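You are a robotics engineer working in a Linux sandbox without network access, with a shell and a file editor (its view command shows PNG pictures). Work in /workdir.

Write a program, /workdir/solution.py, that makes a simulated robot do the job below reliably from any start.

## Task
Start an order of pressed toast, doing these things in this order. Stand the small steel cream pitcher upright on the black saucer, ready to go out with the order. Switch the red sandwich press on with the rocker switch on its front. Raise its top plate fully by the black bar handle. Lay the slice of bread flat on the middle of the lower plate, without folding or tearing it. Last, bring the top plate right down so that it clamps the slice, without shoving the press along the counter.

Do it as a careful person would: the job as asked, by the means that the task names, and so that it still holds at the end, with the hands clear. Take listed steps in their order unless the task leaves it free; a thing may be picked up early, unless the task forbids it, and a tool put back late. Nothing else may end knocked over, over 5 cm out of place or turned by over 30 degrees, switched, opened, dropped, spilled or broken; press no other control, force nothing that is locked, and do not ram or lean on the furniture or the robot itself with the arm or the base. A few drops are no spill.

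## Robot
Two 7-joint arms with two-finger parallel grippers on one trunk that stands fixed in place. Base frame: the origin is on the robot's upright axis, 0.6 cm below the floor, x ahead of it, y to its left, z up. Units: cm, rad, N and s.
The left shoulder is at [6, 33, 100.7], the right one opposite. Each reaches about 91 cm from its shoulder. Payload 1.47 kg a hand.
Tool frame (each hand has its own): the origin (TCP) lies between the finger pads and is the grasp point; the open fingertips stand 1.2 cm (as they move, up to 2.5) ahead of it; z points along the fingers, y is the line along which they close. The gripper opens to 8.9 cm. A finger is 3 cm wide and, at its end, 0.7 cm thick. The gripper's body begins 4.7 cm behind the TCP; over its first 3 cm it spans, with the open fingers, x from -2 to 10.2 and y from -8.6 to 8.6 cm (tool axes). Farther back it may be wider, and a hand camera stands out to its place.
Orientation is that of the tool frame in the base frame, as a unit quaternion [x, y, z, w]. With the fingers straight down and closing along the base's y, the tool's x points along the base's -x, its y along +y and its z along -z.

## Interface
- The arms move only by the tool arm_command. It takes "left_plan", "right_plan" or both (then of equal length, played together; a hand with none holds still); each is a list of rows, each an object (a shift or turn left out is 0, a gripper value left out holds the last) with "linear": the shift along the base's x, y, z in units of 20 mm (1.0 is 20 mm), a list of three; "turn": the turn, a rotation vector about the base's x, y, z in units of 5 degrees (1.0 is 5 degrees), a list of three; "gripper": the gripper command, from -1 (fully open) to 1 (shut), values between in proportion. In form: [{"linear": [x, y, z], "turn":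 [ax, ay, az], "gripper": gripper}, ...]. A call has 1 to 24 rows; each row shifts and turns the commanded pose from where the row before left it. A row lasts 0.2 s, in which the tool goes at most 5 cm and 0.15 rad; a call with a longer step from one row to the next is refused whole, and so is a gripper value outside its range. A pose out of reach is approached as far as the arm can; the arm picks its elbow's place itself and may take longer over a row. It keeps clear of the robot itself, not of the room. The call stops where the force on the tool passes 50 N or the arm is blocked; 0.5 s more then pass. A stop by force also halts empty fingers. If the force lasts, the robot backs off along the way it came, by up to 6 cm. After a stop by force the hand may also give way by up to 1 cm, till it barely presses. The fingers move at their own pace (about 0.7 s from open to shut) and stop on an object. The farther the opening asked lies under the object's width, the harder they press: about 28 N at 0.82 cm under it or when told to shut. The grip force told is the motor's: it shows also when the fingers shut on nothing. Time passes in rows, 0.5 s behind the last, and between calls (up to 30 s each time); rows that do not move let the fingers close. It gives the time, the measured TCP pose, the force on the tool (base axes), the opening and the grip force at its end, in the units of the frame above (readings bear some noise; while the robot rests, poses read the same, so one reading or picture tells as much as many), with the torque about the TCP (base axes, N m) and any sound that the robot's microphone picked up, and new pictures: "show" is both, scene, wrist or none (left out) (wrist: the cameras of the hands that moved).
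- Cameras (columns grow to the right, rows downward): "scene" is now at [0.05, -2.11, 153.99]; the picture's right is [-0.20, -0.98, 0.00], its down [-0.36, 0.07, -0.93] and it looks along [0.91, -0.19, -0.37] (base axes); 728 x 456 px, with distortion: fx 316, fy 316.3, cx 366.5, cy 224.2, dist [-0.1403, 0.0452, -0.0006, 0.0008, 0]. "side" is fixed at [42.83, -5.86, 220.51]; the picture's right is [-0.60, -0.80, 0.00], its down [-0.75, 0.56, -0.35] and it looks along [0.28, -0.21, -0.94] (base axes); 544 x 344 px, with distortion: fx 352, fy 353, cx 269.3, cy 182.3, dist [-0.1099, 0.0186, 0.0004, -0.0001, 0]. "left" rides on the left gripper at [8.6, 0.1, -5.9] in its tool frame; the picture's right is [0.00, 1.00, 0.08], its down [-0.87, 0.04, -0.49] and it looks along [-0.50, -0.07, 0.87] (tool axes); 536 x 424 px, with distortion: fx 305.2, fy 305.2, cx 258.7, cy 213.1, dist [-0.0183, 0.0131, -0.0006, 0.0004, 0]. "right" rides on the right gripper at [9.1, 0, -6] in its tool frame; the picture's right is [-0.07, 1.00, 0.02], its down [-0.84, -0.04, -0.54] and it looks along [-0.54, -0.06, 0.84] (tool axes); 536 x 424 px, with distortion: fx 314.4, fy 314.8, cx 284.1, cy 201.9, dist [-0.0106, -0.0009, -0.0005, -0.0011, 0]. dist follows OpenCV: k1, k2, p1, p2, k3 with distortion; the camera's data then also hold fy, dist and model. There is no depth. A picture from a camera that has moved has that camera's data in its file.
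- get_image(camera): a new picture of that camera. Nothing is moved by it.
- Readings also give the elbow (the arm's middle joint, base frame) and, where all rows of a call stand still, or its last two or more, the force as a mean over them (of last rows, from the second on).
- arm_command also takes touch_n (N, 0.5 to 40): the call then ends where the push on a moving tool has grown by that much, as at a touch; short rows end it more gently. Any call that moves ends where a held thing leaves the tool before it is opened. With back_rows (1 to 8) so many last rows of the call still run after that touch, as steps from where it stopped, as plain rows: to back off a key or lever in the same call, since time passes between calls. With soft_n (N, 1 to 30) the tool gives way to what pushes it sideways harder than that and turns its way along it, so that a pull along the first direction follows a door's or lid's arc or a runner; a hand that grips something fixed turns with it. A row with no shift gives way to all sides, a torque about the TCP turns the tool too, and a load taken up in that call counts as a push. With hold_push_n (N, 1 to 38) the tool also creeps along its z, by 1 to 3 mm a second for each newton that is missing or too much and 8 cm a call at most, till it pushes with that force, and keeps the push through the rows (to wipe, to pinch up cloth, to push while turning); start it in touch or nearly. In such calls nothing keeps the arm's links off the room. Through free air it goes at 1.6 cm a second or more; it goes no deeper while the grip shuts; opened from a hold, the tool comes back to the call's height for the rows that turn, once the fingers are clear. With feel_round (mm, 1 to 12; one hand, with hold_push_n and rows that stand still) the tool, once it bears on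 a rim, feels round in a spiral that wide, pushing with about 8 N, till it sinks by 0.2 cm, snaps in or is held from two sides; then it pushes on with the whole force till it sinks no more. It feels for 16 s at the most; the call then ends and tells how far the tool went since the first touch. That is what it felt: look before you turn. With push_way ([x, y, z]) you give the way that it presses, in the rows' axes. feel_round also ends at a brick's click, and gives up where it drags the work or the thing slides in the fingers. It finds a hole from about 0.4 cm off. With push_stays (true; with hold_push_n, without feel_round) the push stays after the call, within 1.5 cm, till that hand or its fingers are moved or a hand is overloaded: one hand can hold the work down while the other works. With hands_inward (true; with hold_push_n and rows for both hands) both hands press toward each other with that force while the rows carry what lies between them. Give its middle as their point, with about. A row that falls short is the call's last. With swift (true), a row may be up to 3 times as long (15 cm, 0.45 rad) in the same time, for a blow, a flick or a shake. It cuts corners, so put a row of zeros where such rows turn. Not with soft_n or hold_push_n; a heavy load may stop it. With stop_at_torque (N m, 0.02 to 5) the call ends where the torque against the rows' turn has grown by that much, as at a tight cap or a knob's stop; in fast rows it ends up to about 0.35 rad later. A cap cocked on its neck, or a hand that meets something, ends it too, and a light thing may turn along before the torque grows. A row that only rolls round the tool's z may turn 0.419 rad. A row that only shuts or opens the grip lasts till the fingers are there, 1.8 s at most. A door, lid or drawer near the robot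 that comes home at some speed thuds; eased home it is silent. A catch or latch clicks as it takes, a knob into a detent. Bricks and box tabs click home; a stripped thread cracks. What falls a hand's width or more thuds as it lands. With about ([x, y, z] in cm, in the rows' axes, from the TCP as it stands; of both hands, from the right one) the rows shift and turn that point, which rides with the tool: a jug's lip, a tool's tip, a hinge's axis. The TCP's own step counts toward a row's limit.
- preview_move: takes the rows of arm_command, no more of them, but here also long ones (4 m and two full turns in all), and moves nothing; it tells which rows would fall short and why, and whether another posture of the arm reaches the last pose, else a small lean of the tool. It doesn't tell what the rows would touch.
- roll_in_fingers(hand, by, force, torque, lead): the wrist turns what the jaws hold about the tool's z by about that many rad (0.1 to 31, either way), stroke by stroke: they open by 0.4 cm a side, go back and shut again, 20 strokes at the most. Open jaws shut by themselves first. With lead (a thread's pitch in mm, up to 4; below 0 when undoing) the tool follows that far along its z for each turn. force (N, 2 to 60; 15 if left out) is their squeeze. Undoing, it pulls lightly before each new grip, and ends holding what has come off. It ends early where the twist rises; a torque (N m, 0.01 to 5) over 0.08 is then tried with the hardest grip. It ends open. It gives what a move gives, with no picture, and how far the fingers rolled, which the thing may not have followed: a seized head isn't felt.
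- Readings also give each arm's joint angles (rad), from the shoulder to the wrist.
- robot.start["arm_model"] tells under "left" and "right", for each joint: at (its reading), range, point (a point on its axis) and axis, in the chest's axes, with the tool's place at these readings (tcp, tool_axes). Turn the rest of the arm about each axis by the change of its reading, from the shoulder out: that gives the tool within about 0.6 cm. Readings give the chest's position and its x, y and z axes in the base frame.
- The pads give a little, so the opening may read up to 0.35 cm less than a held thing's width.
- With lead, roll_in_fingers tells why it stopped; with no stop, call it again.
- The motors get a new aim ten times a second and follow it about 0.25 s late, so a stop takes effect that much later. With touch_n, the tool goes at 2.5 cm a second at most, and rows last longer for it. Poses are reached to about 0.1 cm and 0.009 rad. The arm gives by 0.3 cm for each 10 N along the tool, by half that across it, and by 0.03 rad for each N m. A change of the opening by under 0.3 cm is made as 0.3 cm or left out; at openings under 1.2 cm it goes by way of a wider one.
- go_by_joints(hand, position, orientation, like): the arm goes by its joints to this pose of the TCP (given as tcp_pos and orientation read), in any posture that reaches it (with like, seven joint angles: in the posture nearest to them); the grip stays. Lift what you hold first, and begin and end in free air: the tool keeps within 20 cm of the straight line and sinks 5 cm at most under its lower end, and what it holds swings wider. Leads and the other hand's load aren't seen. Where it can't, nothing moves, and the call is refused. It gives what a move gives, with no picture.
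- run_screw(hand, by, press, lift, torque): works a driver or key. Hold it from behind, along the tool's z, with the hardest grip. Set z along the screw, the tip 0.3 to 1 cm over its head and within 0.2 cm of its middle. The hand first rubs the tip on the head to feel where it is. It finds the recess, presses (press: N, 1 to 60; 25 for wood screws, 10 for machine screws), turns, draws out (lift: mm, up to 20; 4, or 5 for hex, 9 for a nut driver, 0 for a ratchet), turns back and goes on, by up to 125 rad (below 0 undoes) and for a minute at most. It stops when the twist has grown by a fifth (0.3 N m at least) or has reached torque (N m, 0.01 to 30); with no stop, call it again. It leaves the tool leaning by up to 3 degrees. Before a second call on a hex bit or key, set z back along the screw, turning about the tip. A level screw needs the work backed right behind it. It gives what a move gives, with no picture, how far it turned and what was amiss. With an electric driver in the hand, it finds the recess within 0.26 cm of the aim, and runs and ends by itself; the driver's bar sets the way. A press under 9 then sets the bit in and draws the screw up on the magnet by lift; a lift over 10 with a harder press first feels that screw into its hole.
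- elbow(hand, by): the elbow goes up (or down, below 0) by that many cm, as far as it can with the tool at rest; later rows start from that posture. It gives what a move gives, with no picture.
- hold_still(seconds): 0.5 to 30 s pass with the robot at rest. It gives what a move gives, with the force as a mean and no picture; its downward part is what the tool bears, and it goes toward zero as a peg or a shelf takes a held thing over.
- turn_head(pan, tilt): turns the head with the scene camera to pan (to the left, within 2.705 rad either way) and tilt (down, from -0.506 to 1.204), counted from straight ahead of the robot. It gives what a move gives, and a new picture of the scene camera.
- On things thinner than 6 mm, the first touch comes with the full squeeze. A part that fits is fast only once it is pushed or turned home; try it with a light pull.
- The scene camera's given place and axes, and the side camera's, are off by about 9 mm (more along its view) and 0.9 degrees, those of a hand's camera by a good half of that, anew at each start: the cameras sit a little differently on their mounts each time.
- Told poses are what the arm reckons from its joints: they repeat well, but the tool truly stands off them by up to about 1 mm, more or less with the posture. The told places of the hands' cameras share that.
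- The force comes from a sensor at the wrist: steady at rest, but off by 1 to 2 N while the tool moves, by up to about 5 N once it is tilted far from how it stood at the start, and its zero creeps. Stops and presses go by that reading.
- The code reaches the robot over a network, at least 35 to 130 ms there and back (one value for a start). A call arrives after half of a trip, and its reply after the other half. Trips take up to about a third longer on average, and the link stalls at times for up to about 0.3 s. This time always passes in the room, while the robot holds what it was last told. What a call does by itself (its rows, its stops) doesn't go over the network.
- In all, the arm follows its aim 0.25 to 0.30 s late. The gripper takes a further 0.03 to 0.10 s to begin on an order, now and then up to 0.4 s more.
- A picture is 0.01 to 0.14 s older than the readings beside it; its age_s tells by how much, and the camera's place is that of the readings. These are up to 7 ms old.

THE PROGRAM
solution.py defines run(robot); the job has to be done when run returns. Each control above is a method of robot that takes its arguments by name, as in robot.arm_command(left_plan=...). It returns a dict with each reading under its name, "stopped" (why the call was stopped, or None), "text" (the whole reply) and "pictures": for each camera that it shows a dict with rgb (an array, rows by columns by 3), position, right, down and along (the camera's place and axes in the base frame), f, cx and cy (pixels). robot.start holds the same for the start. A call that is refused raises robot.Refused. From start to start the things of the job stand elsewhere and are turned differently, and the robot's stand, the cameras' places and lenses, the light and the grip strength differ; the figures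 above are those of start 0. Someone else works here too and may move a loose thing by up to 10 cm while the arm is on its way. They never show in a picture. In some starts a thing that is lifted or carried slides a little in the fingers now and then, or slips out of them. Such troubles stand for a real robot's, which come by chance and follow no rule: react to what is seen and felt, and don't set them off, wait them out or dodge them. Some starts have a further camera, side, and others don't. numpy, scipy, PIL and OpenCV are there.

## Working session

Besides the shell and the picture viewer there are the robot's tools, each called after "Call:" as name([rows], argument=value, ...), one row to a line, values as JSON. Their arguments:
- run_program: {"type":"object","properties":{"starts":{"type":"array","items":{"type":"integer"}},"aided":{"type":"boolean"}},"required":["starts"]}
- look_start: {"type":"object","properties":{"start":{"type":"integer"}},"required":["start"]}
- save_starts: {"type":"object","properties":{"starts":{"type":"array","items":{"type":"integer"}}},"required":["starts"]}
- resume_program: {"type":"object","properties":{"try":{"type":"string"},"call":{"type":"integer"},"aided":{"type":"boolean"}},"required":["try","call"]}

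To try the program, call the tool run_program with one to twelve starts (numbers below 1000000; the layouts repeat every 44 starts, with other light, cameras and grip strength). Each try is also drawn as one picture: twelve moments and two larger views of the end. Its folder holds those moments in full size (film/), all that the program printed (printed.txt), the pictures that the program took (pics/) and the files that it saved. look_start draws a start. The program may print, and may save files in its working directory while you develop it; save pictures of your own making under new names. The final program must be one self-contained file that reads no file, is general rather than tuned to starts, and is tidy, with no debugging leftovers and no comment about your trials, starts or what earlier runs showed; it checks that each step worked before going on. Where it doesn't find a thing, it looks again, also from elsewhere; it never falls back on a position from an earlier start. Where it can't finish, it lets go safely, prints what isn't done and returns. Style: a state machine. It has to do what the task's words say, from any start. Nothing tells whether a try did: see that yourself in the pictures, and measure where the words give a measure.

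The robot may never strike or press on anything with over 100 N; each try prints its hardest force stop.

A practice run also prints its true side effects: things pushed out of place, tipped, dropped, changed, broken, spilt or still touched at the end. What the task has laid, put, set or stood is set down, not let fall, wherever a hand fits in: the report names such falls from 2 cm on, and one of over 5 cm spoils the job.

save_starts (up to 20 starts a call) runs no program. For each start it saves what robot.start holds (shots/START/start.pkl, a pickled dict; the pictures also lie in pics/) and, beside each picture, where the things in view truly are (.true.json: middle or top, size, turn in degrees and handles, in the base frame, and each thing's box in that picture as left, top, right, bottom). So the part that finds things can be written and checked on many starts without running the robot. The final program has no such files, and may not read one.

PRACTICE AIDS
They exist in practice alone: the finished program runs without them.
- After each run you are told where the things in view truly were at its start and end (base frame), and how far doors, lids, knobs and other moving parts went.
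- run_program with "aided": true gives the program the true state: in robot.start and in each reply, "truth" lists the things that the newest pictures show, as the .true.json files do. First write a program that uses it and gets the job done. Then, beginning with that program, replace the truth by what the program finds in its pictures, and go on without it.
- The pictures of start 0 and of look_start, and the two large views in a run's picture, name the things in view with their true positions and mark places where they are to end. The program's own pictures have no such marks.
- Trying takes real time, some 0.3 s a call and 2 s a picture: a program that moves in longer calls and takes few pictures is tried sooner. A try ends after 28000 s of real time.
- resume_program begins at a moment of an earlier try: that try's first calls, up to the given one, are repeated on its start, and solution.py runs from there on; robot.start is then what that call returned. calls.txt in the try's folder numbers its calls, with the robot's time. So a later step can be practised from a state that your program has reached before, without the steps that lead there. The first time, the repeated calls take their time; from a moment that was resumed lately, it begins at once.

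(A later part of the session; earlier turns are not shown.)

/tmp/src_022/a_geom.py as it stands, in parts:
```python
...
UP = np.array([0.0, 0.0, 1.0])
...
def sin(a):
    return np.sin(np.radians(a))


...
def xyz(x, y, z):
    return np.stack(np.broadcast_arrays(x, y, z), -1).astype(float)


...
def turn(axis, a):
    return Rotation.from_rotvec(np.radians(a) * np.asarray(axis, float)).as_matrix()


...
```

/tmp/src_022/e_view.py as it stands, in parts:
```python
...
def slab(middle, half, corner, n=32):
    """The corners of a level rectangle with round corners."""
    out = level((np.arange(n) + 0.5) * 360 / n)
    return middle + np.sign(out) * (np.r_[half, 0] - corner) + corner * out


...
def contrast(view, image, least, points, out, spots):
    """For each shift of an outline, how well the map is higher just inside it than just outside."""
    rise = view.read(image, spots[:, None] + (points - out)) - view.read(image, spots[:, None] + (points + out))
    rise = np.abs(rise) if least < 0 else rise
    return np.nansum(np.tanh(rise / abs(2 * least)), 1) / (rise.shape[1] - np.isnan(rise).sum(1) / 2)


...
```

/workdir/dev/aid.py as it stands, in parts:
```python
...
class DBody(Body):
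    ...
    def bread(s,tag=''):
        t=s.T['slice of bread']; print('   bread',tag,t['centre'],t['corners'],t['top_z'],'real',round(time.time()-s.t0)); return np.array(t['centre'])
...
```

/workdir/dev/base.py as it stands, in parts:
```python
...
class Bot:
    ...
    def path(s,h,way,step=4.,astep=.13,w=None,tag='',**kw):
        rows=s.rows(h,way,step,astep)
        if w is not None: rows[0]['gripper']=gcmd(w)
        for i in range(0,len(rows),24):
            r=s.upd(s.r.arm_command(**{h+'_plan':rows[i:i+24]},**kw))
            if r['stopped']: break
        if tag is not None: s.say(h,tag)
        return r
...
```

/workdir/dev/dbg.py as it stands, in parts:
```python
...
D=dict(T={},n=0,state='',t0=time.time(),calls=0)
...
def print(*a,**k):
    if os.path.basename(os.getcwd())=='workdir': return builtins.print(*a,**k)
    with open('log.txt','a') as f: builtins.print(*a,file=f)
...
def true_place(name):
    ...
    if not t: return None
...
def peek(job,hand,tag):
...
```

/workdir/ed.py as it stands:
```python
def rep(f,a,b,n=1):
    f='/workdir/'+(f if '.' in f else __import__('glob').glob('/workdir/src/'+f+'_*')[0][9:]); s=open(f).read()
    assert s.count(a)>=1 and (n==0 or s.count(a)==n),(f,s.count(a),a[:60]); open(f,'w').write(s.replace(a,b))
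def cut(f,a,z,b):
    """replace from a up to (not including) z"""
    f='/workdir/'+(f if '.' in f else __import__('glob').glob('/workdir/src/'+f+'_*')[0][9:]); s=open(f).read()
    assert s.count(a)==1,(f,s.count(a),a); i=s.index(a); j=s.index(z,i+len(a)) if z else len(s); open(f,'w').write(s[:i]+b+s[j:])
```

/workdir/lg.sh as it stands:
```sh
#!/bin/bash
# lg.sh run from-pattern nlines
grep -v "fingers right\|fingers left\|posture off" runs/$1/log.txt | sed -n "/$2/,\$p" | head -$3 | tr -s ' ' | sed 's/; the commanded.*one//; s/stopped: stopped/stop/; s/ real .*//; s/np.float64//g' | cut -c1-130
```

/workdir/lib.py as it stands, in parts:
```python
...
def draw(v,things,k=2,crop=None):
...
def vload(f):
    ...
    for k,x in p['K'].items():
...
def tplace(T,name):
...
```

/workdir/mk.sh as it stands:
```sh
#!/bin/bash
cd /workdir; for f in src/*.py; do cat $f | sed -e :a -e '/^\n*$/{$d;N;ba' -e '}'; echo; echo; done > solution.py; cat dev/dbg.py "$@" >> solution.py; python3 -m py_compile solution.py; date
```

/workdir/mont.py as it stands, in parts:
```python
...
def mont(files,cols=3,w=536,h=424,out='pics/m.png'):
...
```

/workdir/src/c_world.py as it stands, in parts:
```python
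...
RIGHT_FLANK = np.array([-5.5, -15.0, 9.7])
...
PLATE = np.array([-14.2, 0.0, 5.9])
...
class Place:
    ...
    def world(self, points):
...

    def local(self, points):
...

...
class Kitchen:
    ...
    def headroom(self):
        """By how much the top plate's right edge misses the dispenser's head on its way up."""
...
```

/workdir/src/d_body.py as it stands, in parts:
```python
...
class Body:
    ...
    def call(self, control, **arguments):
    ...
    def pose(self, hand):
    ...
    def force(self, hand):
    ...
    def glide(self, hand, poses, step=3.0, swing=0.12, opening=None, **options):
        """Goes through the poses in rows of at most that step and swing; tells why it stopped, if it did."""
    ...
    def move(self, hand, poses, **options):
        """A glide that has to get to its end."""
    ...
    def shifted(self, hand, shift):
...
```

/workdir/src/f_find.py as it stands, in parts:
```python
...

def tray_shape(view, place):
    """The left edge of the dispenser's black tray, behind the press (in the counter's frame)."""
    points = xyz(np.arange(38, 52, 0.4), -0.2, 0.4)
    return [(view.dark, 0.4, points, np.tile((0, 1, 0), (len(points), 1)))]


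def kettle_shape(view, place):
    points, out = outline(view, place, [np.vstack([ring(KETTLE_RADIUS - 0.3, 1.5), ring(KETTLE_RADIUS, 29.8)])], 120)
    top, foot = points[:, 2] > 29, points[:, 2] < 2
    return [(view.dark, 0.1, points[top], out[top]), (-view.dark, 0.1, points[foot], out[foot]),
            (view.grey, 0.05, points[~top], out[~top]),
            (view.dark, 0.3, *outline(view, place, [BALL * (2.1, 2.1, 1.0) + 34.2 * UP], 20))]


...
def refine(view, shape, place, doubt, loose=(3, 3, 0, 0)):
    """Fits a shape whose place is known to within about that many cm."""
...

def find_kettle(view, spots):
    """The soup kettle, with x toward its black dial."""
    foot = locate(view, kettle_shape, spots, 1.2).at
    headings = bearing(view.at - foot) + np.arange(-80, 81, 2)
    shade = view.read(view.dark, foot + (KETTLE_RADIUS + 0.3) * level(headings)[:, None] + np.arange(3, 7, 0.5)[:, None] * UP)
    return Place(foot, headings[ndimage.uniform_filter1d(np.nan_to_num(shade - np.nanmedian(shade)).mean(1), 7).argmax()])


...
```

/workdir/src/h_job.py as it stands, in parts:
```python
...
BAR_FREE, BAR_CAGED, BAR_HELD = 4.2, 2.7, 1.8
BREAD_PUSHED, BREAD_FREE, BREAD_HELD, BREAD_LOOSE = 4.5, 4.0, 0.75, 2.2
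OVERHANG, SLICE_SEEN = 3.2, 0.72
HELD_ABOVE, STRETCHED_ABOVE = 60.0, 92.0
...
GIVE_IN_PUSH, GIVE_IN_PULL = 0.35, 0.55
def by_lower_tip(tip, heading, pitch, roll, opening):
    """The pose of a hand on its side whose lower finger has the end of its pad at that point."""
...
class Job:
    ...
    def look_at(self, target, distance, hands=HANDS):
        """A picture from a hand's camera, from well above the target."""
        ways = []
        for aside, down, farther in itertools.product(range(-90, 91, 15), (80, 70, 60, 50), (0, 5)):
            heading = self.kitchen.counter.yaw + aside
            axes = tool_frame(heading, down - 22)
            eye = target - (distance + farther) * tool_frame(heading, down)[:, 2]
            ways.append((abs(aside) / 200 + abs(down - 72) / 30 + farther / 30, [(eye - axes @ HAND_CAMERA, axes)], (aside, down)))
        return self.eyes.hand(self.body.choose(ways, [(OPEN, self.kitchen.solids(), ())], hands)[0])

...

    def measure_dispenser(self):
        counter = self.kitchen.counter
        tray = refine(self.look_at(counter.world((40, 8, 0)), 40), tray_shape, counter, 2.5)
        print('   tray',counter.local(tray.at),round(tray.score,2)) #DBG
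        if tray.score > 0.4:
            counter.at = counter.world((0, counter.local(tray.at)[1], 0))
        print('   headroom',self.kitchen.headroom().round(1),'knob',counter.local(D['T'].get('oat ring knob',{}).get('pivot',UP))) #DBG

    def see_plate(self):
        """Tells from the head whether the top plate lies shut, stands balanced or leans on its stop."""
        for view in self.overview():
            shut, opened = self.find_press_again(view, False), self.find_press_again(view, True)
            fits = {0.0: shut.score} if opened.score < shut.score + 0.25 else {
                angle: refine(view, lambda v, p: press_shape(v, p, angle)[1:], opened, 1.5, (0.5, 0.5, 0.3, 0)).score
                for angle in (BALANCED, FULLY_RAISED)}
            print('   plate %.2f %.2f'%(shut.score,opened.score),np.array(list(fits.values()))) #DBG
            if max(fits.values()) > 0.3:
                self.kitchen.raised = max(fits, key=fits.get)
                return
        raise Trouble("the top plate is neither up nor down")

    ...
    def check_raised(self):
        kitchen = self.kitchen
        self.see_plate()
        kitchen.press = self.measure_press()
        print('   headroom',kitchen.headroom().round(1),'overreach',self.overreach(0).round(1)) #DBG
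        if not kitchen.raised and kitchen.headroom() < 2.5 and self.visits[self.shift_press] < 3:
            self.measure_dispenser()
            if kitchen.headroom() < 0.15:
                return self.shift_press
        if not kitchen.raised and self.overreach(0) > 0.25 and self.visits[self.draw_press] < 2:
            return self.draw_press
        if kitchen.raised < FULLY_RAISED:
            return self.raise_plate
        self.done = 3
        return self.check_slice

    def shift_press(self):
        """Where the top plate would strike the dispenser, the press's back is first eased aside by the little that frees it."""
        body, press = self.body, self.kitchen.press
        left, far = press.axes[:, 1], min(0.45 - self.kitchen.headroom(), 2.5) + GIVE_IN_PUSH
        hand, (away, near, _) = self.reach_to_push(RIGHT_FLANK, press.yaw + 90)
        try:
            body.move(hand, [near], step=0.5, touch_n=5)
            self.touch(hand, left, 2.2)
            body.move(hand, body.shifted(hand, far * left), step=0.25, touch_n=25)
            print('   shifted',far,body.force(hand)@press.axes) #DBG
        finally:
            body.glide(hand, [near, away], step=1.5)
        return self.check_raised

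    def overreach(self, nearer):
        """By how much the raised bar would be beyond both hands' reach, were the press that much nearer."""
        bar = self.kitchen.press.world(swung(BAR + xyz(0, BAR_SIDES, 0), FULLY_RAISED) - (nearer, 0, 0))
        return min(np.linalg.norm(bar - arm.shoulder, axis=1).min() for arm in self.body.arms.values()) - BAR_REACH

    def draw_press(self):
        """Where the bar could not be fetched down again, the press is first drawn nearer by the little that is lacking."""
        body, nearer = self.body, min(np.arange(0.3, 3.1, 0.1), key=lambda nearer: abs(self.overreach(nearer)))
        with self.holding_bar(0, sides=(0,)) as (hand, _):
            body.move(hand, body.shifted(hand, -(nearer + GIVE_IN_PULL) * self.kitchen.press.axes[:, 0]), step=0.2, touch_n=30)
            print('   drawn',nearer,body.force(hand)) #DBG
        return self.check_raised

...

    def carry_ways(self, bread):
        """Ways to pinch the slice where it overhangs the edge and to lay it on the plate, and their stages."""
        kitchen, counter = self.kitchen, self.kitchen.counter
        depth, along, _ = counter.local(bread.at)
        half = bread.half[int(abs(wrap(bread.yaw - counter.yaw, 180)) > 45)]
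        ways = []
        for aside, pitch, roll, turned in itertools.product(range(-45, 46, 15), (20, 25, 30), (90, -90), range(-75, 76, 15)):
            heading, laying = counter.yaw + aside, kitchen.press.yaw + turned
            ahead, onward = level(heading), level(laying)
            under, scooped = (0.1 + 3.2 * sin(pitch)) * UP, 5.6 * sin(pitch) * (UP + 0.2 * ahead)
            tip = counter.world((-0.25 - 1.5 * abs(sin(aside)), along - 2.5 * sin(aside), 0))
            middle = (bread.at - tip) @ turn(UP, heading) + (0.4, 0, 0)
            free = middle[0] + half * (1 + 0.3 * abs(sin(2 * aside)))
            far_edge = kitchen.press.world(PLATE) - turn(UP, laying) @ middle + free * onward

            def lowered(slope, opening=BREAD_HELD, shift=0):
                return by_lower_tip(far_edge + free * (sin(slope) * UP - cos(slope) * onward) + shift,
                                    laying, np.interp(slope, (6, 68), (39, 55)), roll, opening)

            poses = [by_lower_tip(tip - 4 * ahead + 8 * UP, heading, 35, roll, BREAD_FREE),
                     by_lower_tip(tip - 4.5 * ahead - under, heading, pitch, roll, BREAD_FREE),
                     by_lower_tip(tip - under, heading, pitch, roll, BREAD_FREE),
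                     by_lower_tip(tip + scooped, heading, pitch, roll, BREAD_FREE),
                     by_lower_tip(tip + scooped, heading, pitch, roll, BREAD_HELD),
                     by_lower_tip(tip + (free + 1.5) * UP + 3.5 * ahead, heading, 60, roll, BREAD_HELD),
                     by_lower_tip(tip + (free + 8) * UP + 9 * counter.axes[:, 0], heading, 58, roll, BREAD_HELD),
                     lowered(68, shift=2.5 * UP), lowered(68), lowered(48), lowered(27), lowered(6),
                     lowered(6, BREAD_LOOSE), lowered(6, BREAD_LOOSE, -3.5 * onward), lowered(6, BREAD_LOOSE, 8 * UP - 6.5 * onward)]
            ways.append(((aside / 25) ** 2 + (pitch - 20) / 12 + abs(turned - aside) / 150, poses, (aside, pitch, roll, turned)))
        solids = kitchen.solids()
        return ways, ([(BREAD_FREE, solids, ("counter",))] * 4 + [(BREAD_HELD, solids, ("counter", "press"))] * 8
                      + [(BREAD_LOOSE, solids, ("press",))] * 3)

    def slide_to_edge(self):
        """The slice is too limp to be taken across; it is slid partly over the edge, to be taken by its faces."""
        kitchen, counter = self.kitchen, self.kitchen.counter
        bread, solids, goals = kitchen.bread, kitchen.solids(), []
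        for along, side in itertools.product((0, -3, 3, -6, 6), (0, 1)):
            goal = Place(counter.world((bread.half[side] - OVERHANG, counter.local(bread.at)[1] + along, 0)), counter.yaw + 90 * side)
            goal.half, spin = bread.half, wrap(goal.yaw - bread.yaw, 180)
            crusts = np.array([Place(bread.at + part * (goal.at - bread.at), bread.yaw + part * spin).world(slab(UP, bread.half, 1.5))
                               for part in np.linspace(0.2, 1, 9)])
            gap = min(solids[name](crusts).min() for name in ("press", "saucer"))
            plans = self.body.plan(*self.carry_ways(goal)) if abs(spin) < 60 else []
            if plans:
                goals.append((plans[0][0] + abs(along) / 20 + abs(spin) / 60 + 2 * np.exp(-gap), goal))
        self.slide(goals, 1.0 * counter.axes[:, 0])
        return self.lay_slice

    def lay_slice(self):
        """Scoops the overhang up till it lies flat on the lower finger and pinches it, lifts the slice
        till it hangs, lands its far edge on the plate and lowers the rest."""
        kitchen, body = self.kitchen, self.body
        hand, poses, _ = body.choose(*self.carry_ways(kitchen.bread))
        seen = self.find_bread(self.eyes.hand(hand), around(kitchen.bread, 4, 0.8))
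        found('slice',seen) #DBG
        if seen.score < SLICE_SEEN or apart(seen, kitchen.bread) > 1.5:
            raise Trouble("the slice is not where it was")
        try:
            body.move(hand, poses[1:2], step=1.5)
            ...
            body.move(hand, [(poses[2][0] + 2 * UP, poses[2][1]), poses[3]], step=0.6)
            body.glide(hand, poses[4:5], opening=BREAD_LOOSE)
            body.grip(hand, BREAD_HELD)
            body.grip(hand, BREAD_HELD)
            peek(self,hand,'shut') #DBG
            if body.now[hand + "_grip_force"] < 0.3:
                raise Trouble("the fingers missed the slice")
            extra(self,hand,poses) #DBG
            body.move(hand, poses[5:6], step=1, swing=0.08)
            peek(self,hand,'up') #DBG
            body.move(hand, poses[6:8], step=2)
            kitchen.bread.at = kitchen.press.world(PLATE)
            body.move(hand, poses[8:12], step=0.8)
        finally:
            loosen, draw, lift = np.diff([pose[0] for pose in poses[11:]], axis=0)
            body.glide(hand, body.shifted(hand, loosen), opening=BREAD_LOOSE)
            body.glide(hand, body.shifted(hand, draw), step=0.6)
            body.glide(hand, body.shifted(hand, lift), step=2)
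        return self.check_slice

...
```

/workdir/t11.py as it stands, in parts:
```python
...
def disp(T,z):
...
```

View /workdir/pics/m.png

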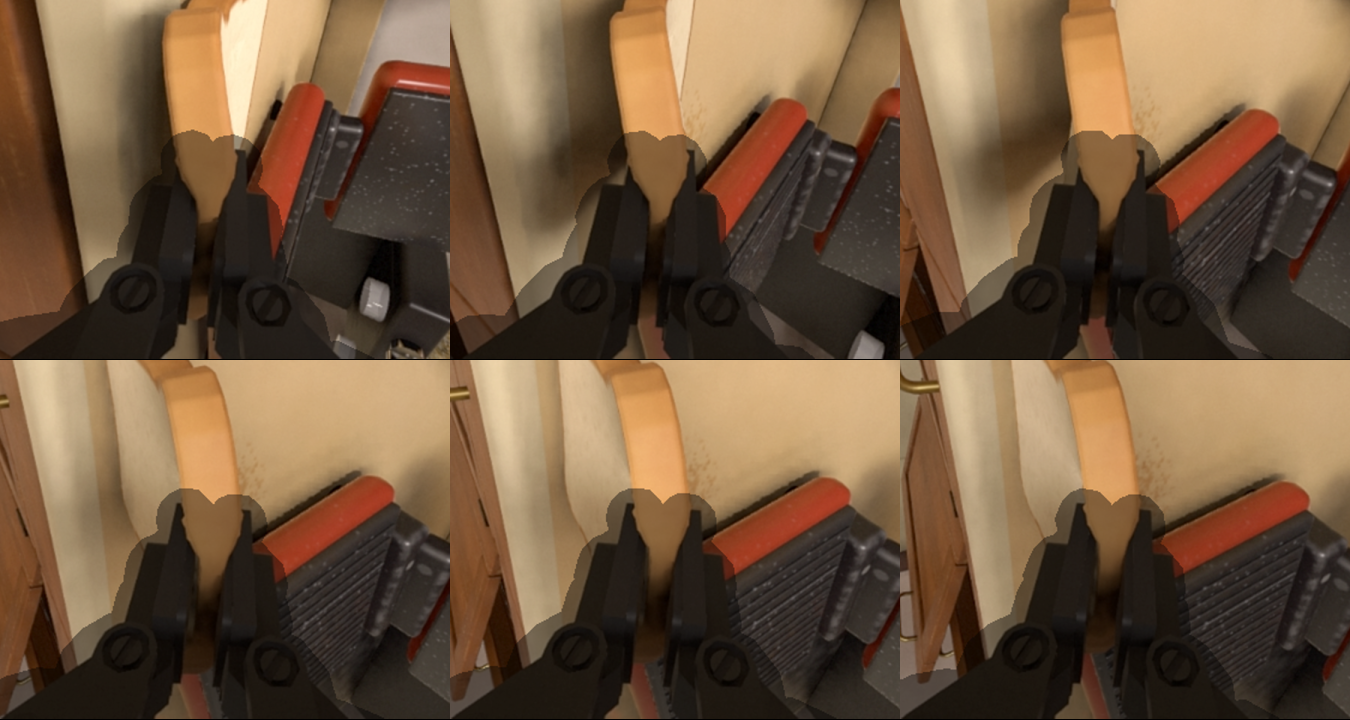

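```bash
cd /workdir && export OMP_NUM_THREADS=1 OPENBLAS_NUM_THREADS=1 && cat > t13.py <<'E'
from lib import *
from t11 import disp
fs=glob.glob('runs/029_start57/v1[47]*')+glob.glob('runs/029_start6/v1[47]*')
ims=[]
for f in sorted(fs):
    v=vload(f); C=v.K.counter; Dd=disp(v.p['truth'],C.at[2]); t=refine(v,tray_shape,C,2.5); print(v.tag,t.score,Dd.local(t.at),t.yaw-Dd.yaw)
    ims.append(draw(v,[t.world(tray_shape(v,t)[0][2])[::2],Dd.world(np.vstack([xyz(np.arange(.3,20),10,30),xyz(.3,np.arange(0,10),30),xyz(.3,10,np.arange(24,30))]))],2)[:600,200:])
mont(ims,2,700,480)
E
python3 t13.py
```

```text
029:57/v14_check_raised_right 0.5170043038128879 [-28.   10.2   0. ] 0.12148711928388067
029:57/v17_check_raised_right 0.4151857965292807 [-31.94  11.63  -0.  ] 0.1214870992228465
029:6/v14_check_raised_right 0.47828618250990035 [-27.08  10.32   0.  ] 0.016979268172153006
029:6/v17_check_raised_right 0.5287978401589188 [-26.86  10.67   0.  ] 0.01697926936789873
```

View /workdir/pics/m.png

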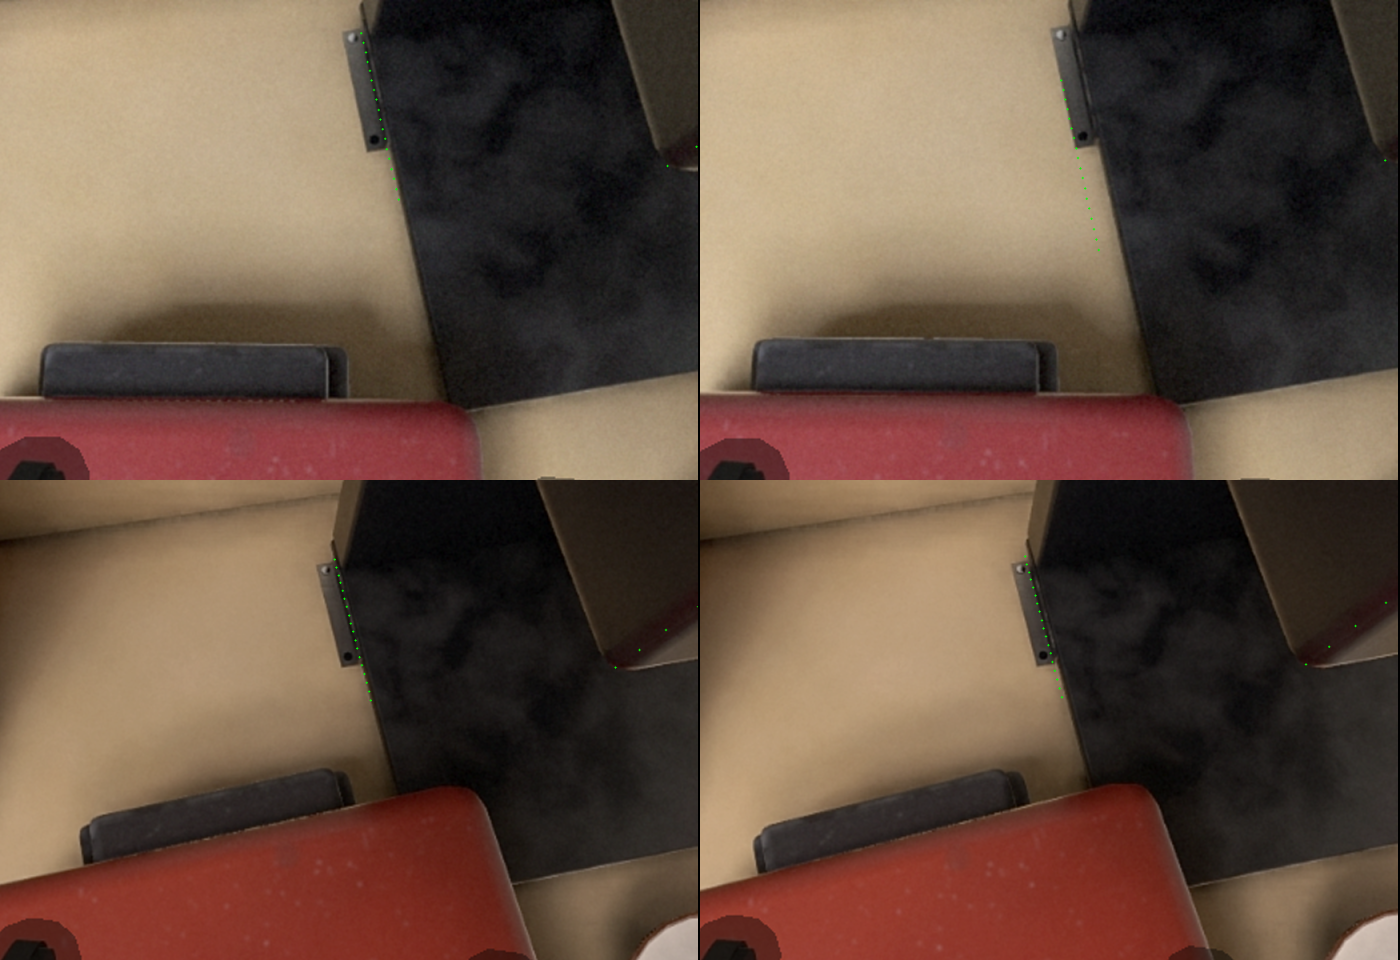

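```bash
cd /workdir && export OMP_NUM_THREADS=1 OPENBLAS_NUM_THREADS=1 && cat > /tmp/e.py <<'E'
import sys; sys.path.insert(0,'/workdir')
from ed import *
cut('f','def tray_shape','def kettle_shape','')
rep('f','''def find_kettle(''','''def find_tray(view, counter):
    """The point of the counter's front edge that is level with the left side of the dispenser's black tray."""
    spots = counter.world(xyz(0, np.arange(-3, 3, 0.05), 0))
    fall = contrast(view, view.dark, 0.8, np.arange(36, 44, 0.2)[:, None] * counter.axes[:, 0], 0.2 * counter.axes[:, 1], spots)
    return spots[fall.argmax()] if fall.max() > 0.25 else counter.at


def find_kettle(''')
cut('h','    def measure_dispenser','    def see_plate','')
rep('h','''            self.measure_dispenser()
''','''            kitchen.counter.at = find_tray(self.look_at(kitchen.counter.world((38, 8, 0)), 40), kitchen.counter)
            print('   headroom',kitchen.headroom().round(1),'knob',kitchen.counter.local(D['T'].get('oat ring knob',{}).get('pivot',UP))) #DBG
''')
rep('h','''            body.move(hand, body.shifted(hand, far * left), step=0.25, touch_n=25)
            print('   shifted',far,body.force(hand)@press.axes) #DBG
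''','''            self.ease_press(hand, left, far)
''')
rep('h','''            body.move(hand, body.shifted(hand, -(nearer + GIVE_IN_PULL) * self.kitchen.press.axes[:, 0]), step=0.2, touch_n=30)
''','''            body.move(hand, body.shifted(hand, -(nearer + GIVE_IN_PULL) * self.kitchen.press.axes[:, 0]), step=0.2, touch_n=30)
''')
rep('h','''    def overreach(self''','''    def ease_press(self, hand, way, far):
        body=self.body; p0=body.pose(hand)[0]; t0=true_place('press'); a0=body.aim[hand][0]
        for k in range(12):
            r=body.call('arm_command',**{hand+'_plan':[{'linear':(way*.15).tolist()}]},show='wrist'); t=true_place('press')
            print('   ease',k*.3+.3,(body.pose(hand)[0]-p0)@t0.axes,body.force(hand)@t0.axes,t0.local(t.world(RIGHT_FLANK))-RIGHT_FLANK,round(t.yaw-t0.yaw,1))
            body.aim[hand]=(a0+way*(k*.3+.3),body.aim[hand][1])
            if (body.pose(hand)[0]-p0)@way>far: break

    def overreach(self''')
rep('h','4.5, 4.0, 0.75, 2.2','4.5, 4.0, 0.92, 2.2')
rep('h','OVERHANG, SLICE_SEEN = 3.2','OVERHANG, SLICE_SEEN = 3.7')
rep('h','(0.1 + 3.2 * sin(pitch))','(0.1 + OVERHANG * sin(pitch))')
rep('h','''        ways = []
        for aside, pitch, roll, turned in itertools.product(range(-45, 46, 15), (20, 25, 30), (90, -90), range(-75, 76, 15)):
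''','''        solids, crust, ways = kitchen.solids(), bread.world(slab(UP, bread.half, 1.5)), []
        room = next(far for far in range(8) if far == 7 or self.gap_round(crust + (far + 2) * counter.axes[:, 0]) < 0)
        for aside, pitch, roll, turned, inward in itertools.product(range(-45, 46, 15), (20, 28), (90, -90), range(-75, 76, 15), {room, 0}):
''')
rep('h','''                     by_lower_tip(tip + (free + 1.5) * UP + 3.5 * ahead, heading, 60, roll, BREAD_HELD),
                     by_lower_tip(tip + (free + 8) * UP + 9 * counter.axes[:, 0], heading, 58, roll, BREAD_HELD),
''','''                     by_lower_tip(inside + 4 * UP, heading, 36, roll, BREAD_HELD),
                     by_lower_tip(inside + (free + 1.5) * UP + 5.5 * ahead, heading, 56, roll, BREAD_HELD),
                     by_lower_tip(inside + (free + 8) * UP + 8 * counter.axes[:, 0], heading, 56, roll, BREAD_HELD),
''')
rep('h','''            middle = (bread.at - tip) @ turn(UP, heading) + (0.4, 0, 0)
''','''            inside = tip + inward * counter.axes[:, 0]
            middle = (bread.at - tip) @ turn(UP, heading) + (0.1, 0, 0)
''')
rep('h','''abs(turned - aside) / 150, poses, (aside, pitch, roll, turned)))
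        solids = kitchen.solids()
''','''abs(turned - aside) / 150 - inward / 5, poses, (aside, pitch, roll, turned, inward)))
''')
rep('h','("counter", "press"))] * 8','("counter", "press"))] * 9')
rep('h','''            gap = min(solids[name](crusts).min() for name in ("press", "saucer"))
''','')
rep('h','2 * np.exp(-gap), goal','2 * np.exp(-self.gap_round(crusts)), goal')
rep('h','bread, solids, goals = kitchen.bread, kitchen.solids(), []','bread, goals = kitchen.bread, []')
rep('h','''    def carry_ways(self''','''    def gap_round(self, crust):
        """How near these points of the slice come to the things on the counter."""
        solids = self.kitchen.solids()
        return min(solids[name](crust).min() for name in ("press", "saucer", "kettle"))

    def carry_ways(self''')
rep('h','body.move(hand, poses[5:6], step=1, swing=0.08)','body.move(hand, poses[5:7], step=1, swing=0.08)')
rep('h','poses[6:8], step=2','poses[7:9], step=2')
rep('h','poses[8:12]','poses[9:13]')
rep('h','poses[11:]','poses[12:]')
rep('h','''pinches it, lifts the slice
        till it hangs, lands''','''pinches it, pushes the slice back
        from the edge, lifts it till it hangs, lands''')
E
python3 /tmp/e.py; cat > t13.py <<'E'
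from lib import *
from t11 import disp
for f in sorted(glob.glob('runs/029_start57/v1[47]*')+glob.glob('runs/029_start6/v1[47]*')+glob.glob('runs/029_start[56]*/v20*')):
    v=vload(f); C=v.K.counter; Dd=disp(v.p['truth'],C.at[2]); print(v.tag,Dd.local(find_tray(v,C)),'press err',(v.K.press.at-tplace(v.p['truth'],'press').at)@Dd.axes)
for r in sorted(glob.glob('runs/029*')):
    v=vload(sorted(glob.glob(r+'/v*check_slice*'))[-1]); T=v.p['truth']; print(r,tplace(T,'press').local(tplace(T,'slice').at)-PLATE)
E
python3 t13.py; cp runs/029_start57/s061.pkl resume.pkl; cat > dev/x3.py <<'E'


def extra(j,hand,poses):
    b=j.body; C=j.kitchen.counter
    b.glide(hand,poses[5:6],step=1,swing=.08); peek(j,hand,'in')
E
./mk.sh dev/x3.py
```

```text
029:57/v14_check_raised_right [-31.94   9.65   0.  ] press err [0.03 0.11 0.01]
029:57/v17_check_raised_right [-31.94   9.64   0.  ] press err [ 0.06 -0.    0.01]
029:57/v20_check_raised_right [-31.94   9.63   0.  ] press err [ 0.04 -0.    0.01]
029:6/v14_check_raised_right [-32.16   9.93   0.  ] press err [ 0.15  0.39 -0.03]
029:6/v17_check_raised_right [-32.16   9.97   0.  ] press err [ 0.15  0.38 -0.03]
029:6/v20_check_raised_right [-32.16   9.97   0.  ] press err [ 0.09  0.45 -0.03]
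runs/029_start0 [-0.4  -0.05 -0.07]
runs/029_start16 [-39.14  33.18 -94.37]
runs/029_start2 [-0.49  0.94 -0.07]
runs/029_start3 [-0.25 -0.44  0.03]
runs/029_start4 [-0.16  0.12 -0.07]
runs/029_start57 [-0.33 -0.17  0.03]
runs/029_start6 [-0.18 -0.29  0.03]
runs/029_start7 [-0.37 -0.03 -0.07]
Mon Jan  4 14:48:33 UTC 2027
```

Call:
resume_program(try="029_start57", call=61, aided=true)

```text
start 57: the program ran to its end; ended at 328 s after 116 calls; force stops 0; side effects: none; picture: runs/031_start57/film.png
truly, at the start (base frame, cm): cream pitcher middle [79.7, 12.3, 95.3], turned 87.0 degrees; saucer middle [62.4, 34.1, 91.9], turned -132.0 degrees; sandwich press switch middle [55.3, -19.8, 93.6], turned to -7.0 degrees (shut -7.0, open 7.0); sandwich press plate middle [68.9, -11.7, 100.1], turned to -0.0 degrees (shut 0.0, open 100.0); slice of bread middle [57.4, 13.1, 91.4]; sugar pourer middle [32.9, -60.0, 141.5], turned -176.0 degrees; sugar pourer middle [24.4, -59.6, 141.5], turned 142.0 degrees; sugar pourer middle [41.8, -60.6, 141.5], turned -157.0 degrees; grape bin lid middle [35.9, -68.1, 117.3], turned to -0.0 degrees (shut 0.0, open 85.0); berry bin lid middle [24.7, -67.5, 117.3], turned to -0.0 degrees (shut 0.0, open 85.0); sugar pourer middle [15.3, -59.2, 141.5], turned 171.0 degrees; sugar pourer lid middle [32.9, -59.9, 148.3], turned to -0.0 degrees (shut 0.0, open 100.0); sugar pourer lid middle [24.4, -59.6, 148.3], turned to -0.0 degrees (shut 0.0, open 100.0); sugar pourer lid middle [41.8, -60.6, 148.3], turned to -0.0 degrees (shut 0.0, open 100.0); orange bin lid middle [13.5, -66.9, 117.3], turned to -0.0 degrees (shut 0.0, open 85.0); sugar pourer middle [6.9, -58.6, 141.5], turned 173.0 degrees
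truly, at the end (base frame, cm): cream pitcher middle [62.7, 35.9, 96.2], turned 86.0 degrees; saucer middle [62.4, 34.1, 91.9], turned -132.0 degrees; sandwich press switch middle [55.9, -19.6, 93.5], turned to 7.0 degrees (shut -7.0, open 7.0); sandwich press plate middle [69.3, -11.1, 100.5], turned to 1.7 degrees (shut 0.0, open 100.0); slice of bread middle [69.1, -11.1, 97.2]; sandwich press middle [71.5, -11.6, 94.1], turned -101.0 degrees
truly, parts that move: sandwich press switch turns from -7 (shut) to 7 (open) degrees: -7 at the start, -7 to 7 on the way, 7 at the end; sandwich press plate turns from 0 (shut) to 100 (open) degrees: -0 at the start, -0 to 100 on the way, 1.7 at the end; grape bin lid turns from 0 (shut) to 85 (open) degrees: -0 at the start, -0 to -0 on the way, -0 at the end; berry bin lid turns from 0 (shut) to 85 (open) degrees: -0 at the start, -0 to -0 on the way, -0 at the end; sugar pourer lid turns from 0 (shut) to 100 (open) degrees: -0 at the start, -0 to -0 on the way, -0 at the end; sugar pourer lid turns from 0 (shut) to 100 (open) degrees: -0 at the start, -0 to -0 on the way, -0 at the end; sugar pourer lid turns from 0 (shut) to 100 (open) degrees: -0 at the start, -0 to -0 on the way, -0 at the end; orange bin lid turns from 0 (shut) to 85 (open) degrees: -0 at the start, -0 to -0 on the way, -0 at the end
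Done: the pitcher is on the saucer, and the press is on and shut on the slice.
```

```bash
cd /workdir && ./lg.sh 031_start57 check_raised 70 | grep -v " plate\|(0, 70)\|arc"
```

```text
== check_raised call 61 t 109.5
 found press <[ 82.63 -14.92 90.76] -13.4> 0.75 err [0.03 0.08 0.01] -0.0
 headroom 0.1 overreach -5.6
 headroom -0.1 knob [31.92 -9.76 26.54]
== shift_press call 72 t 125.5
 chose right 0.41 [(-40, 35, 105)] [-0. 0.1 -0.19 1.97 1.21 0.72 0.18]
 stop in row 7 (right hand): TOUCH [array([ 0.2, -1.1, -0.1])]
 ease 0.3 [-0.01 0.05 0. ] [ 0.77 -2.8 0.1 ] [-0. -0. 0.] 0.0
 ease 0.6 [-0. 0.05 0.01] [-1.78 -5.46 0.3 ] [-0. -0. 0.] 0.0
 ease 0.8999999999999999 [ 0.02 0.04 -0.01] [-4.21 -8.61 0.5 ] [-0. -0. 0.] 0.0
 ease 1.2 [ 0.03 0.04 -0.01] [ -4.29 -11.31 0.7 ] [-0. -0. 0.] 0.0
 ease 1.5 [0.12 0.13 0. ] [ -1.97 -12.4 0.4 ] [0.18 0.08 0. ] 0.4
 ease 1.8 [0.26 0.24 0.03] [ -1.65 -14.17 0.3 ] [0.2 0.17 0. ] 0.6
 ease 2.0999999999999996 [0.35 0.41 0.07] [ 1.47 -14.35 -0.6 ] [0.36 0.34 0. ] 1.0
 ease 2.4 [0.39 0.57 0.1 ] [ 1.68 -15.23 0.1 ] [0.52 0.53 0. ] 1.4
 ease 2.6999999999999997 [0.43 1. 0.15] [ 3.44 -13.98 0.2 ] [0.64 0.99 0. ] 1.9
== check_raised call 88 t 147.8
 found press <[ 83.02 -13.87 90.76] -11.6> 0.73 err [0.02 0.03 0.01] -0.1
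 headroom 1.1 overreach -4.8
 headroom 1.1 knob [31.92 -9.76 26.54]
== raise_plate call 97 t 159.2
 chose right 3.61 (0, 20, 10, -90, 15, 0.5) [ 0.85 -0.34 -0.13 2.6 -1.97 0.69 0.78]
== check_raised call 114 t 194.0
 found press <[ 83.05 -13.86 90.76] -11.5> 0.94 err [0.05 0.04 0.01] 0.0
 headroom 1.2 overreach -4.8
== check_slice call 123 t 206.5
 found slice <[57.55 13.14 90.76] -4.0> 1.00 [5.69 5.39] err [ 0.15 0.04 -0.02] 0.3
== slide_to_edge call 125 t 210.0
 chose left 1.02 [(<[54.43 13.29 90.76] -2.7>, (-2.7409181270492864), 90)] [ 0.36 0.3 -0. 1.39 0. 1.45 0.29]
 found slice <[57.41 13.14 90.76] -6.0> 0.99 [5.79 5.41] err [ 0.01 0.04 -0.02] -1.7
 slid [1.3 0.2 2. ]
 found slice <[54.77 13.35 90.76] -3.0> 0.98 [5.67 5.41] err [ 0.17 0.05 -0.02] -1.5
== lay_slice call 134 t 244.9
 chose right 0.34 [(0, 20, -90, 0, 7)] [ 0.94 0.25 0.15 1.84 -1.19 0.96 0.25]
 found slice <[54.44 13.51 90.76] -1.0> 0.99 [5.81 5.43] err [-0.16 0.21 -0.02] 0.5
 shut w 0.95 g 2.0 F [ 0.3 0.3 -0.1] (array([-0.04, 0.09, 5. ]), array([ 2.66, 42.9 , 1.54]))
 in w 0.95 g 1.5 F [ 0.3 0.3 -0.4] (array([-0.18, -0.19, 4.96]), array([ 8.87, 42.89, 2.84]))
 up w 0.95 g 1.6 F [ 0.3 0. -0.8] (array([-0.17, -1.24, 5.02]), array([12.98, 42.89, 7.24]))
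== check_slice call 155 t 285.2
 found press <[ 83.1 -13.93 90.76] -11.5> 0.90 err [ 0.1 -0.03 0.01] -0.0
 found slice <[ 69.39 -11.1 96.66] -10.0> 1.00 [5.75 5.55] err [ 0.29 0. -0.02] -0.2
== lower_plate call 158 t 288.9
 chose right 3.91 (0, 20, 10, -90, 15, 0.5) [ 0.7 0.58 -0.66 1.27 0.25 0.01 -1.43]
== check_lowered call 172 t 318.4
Done: the pitcher is on the saucer, and the press is on and shut on the slice.
```

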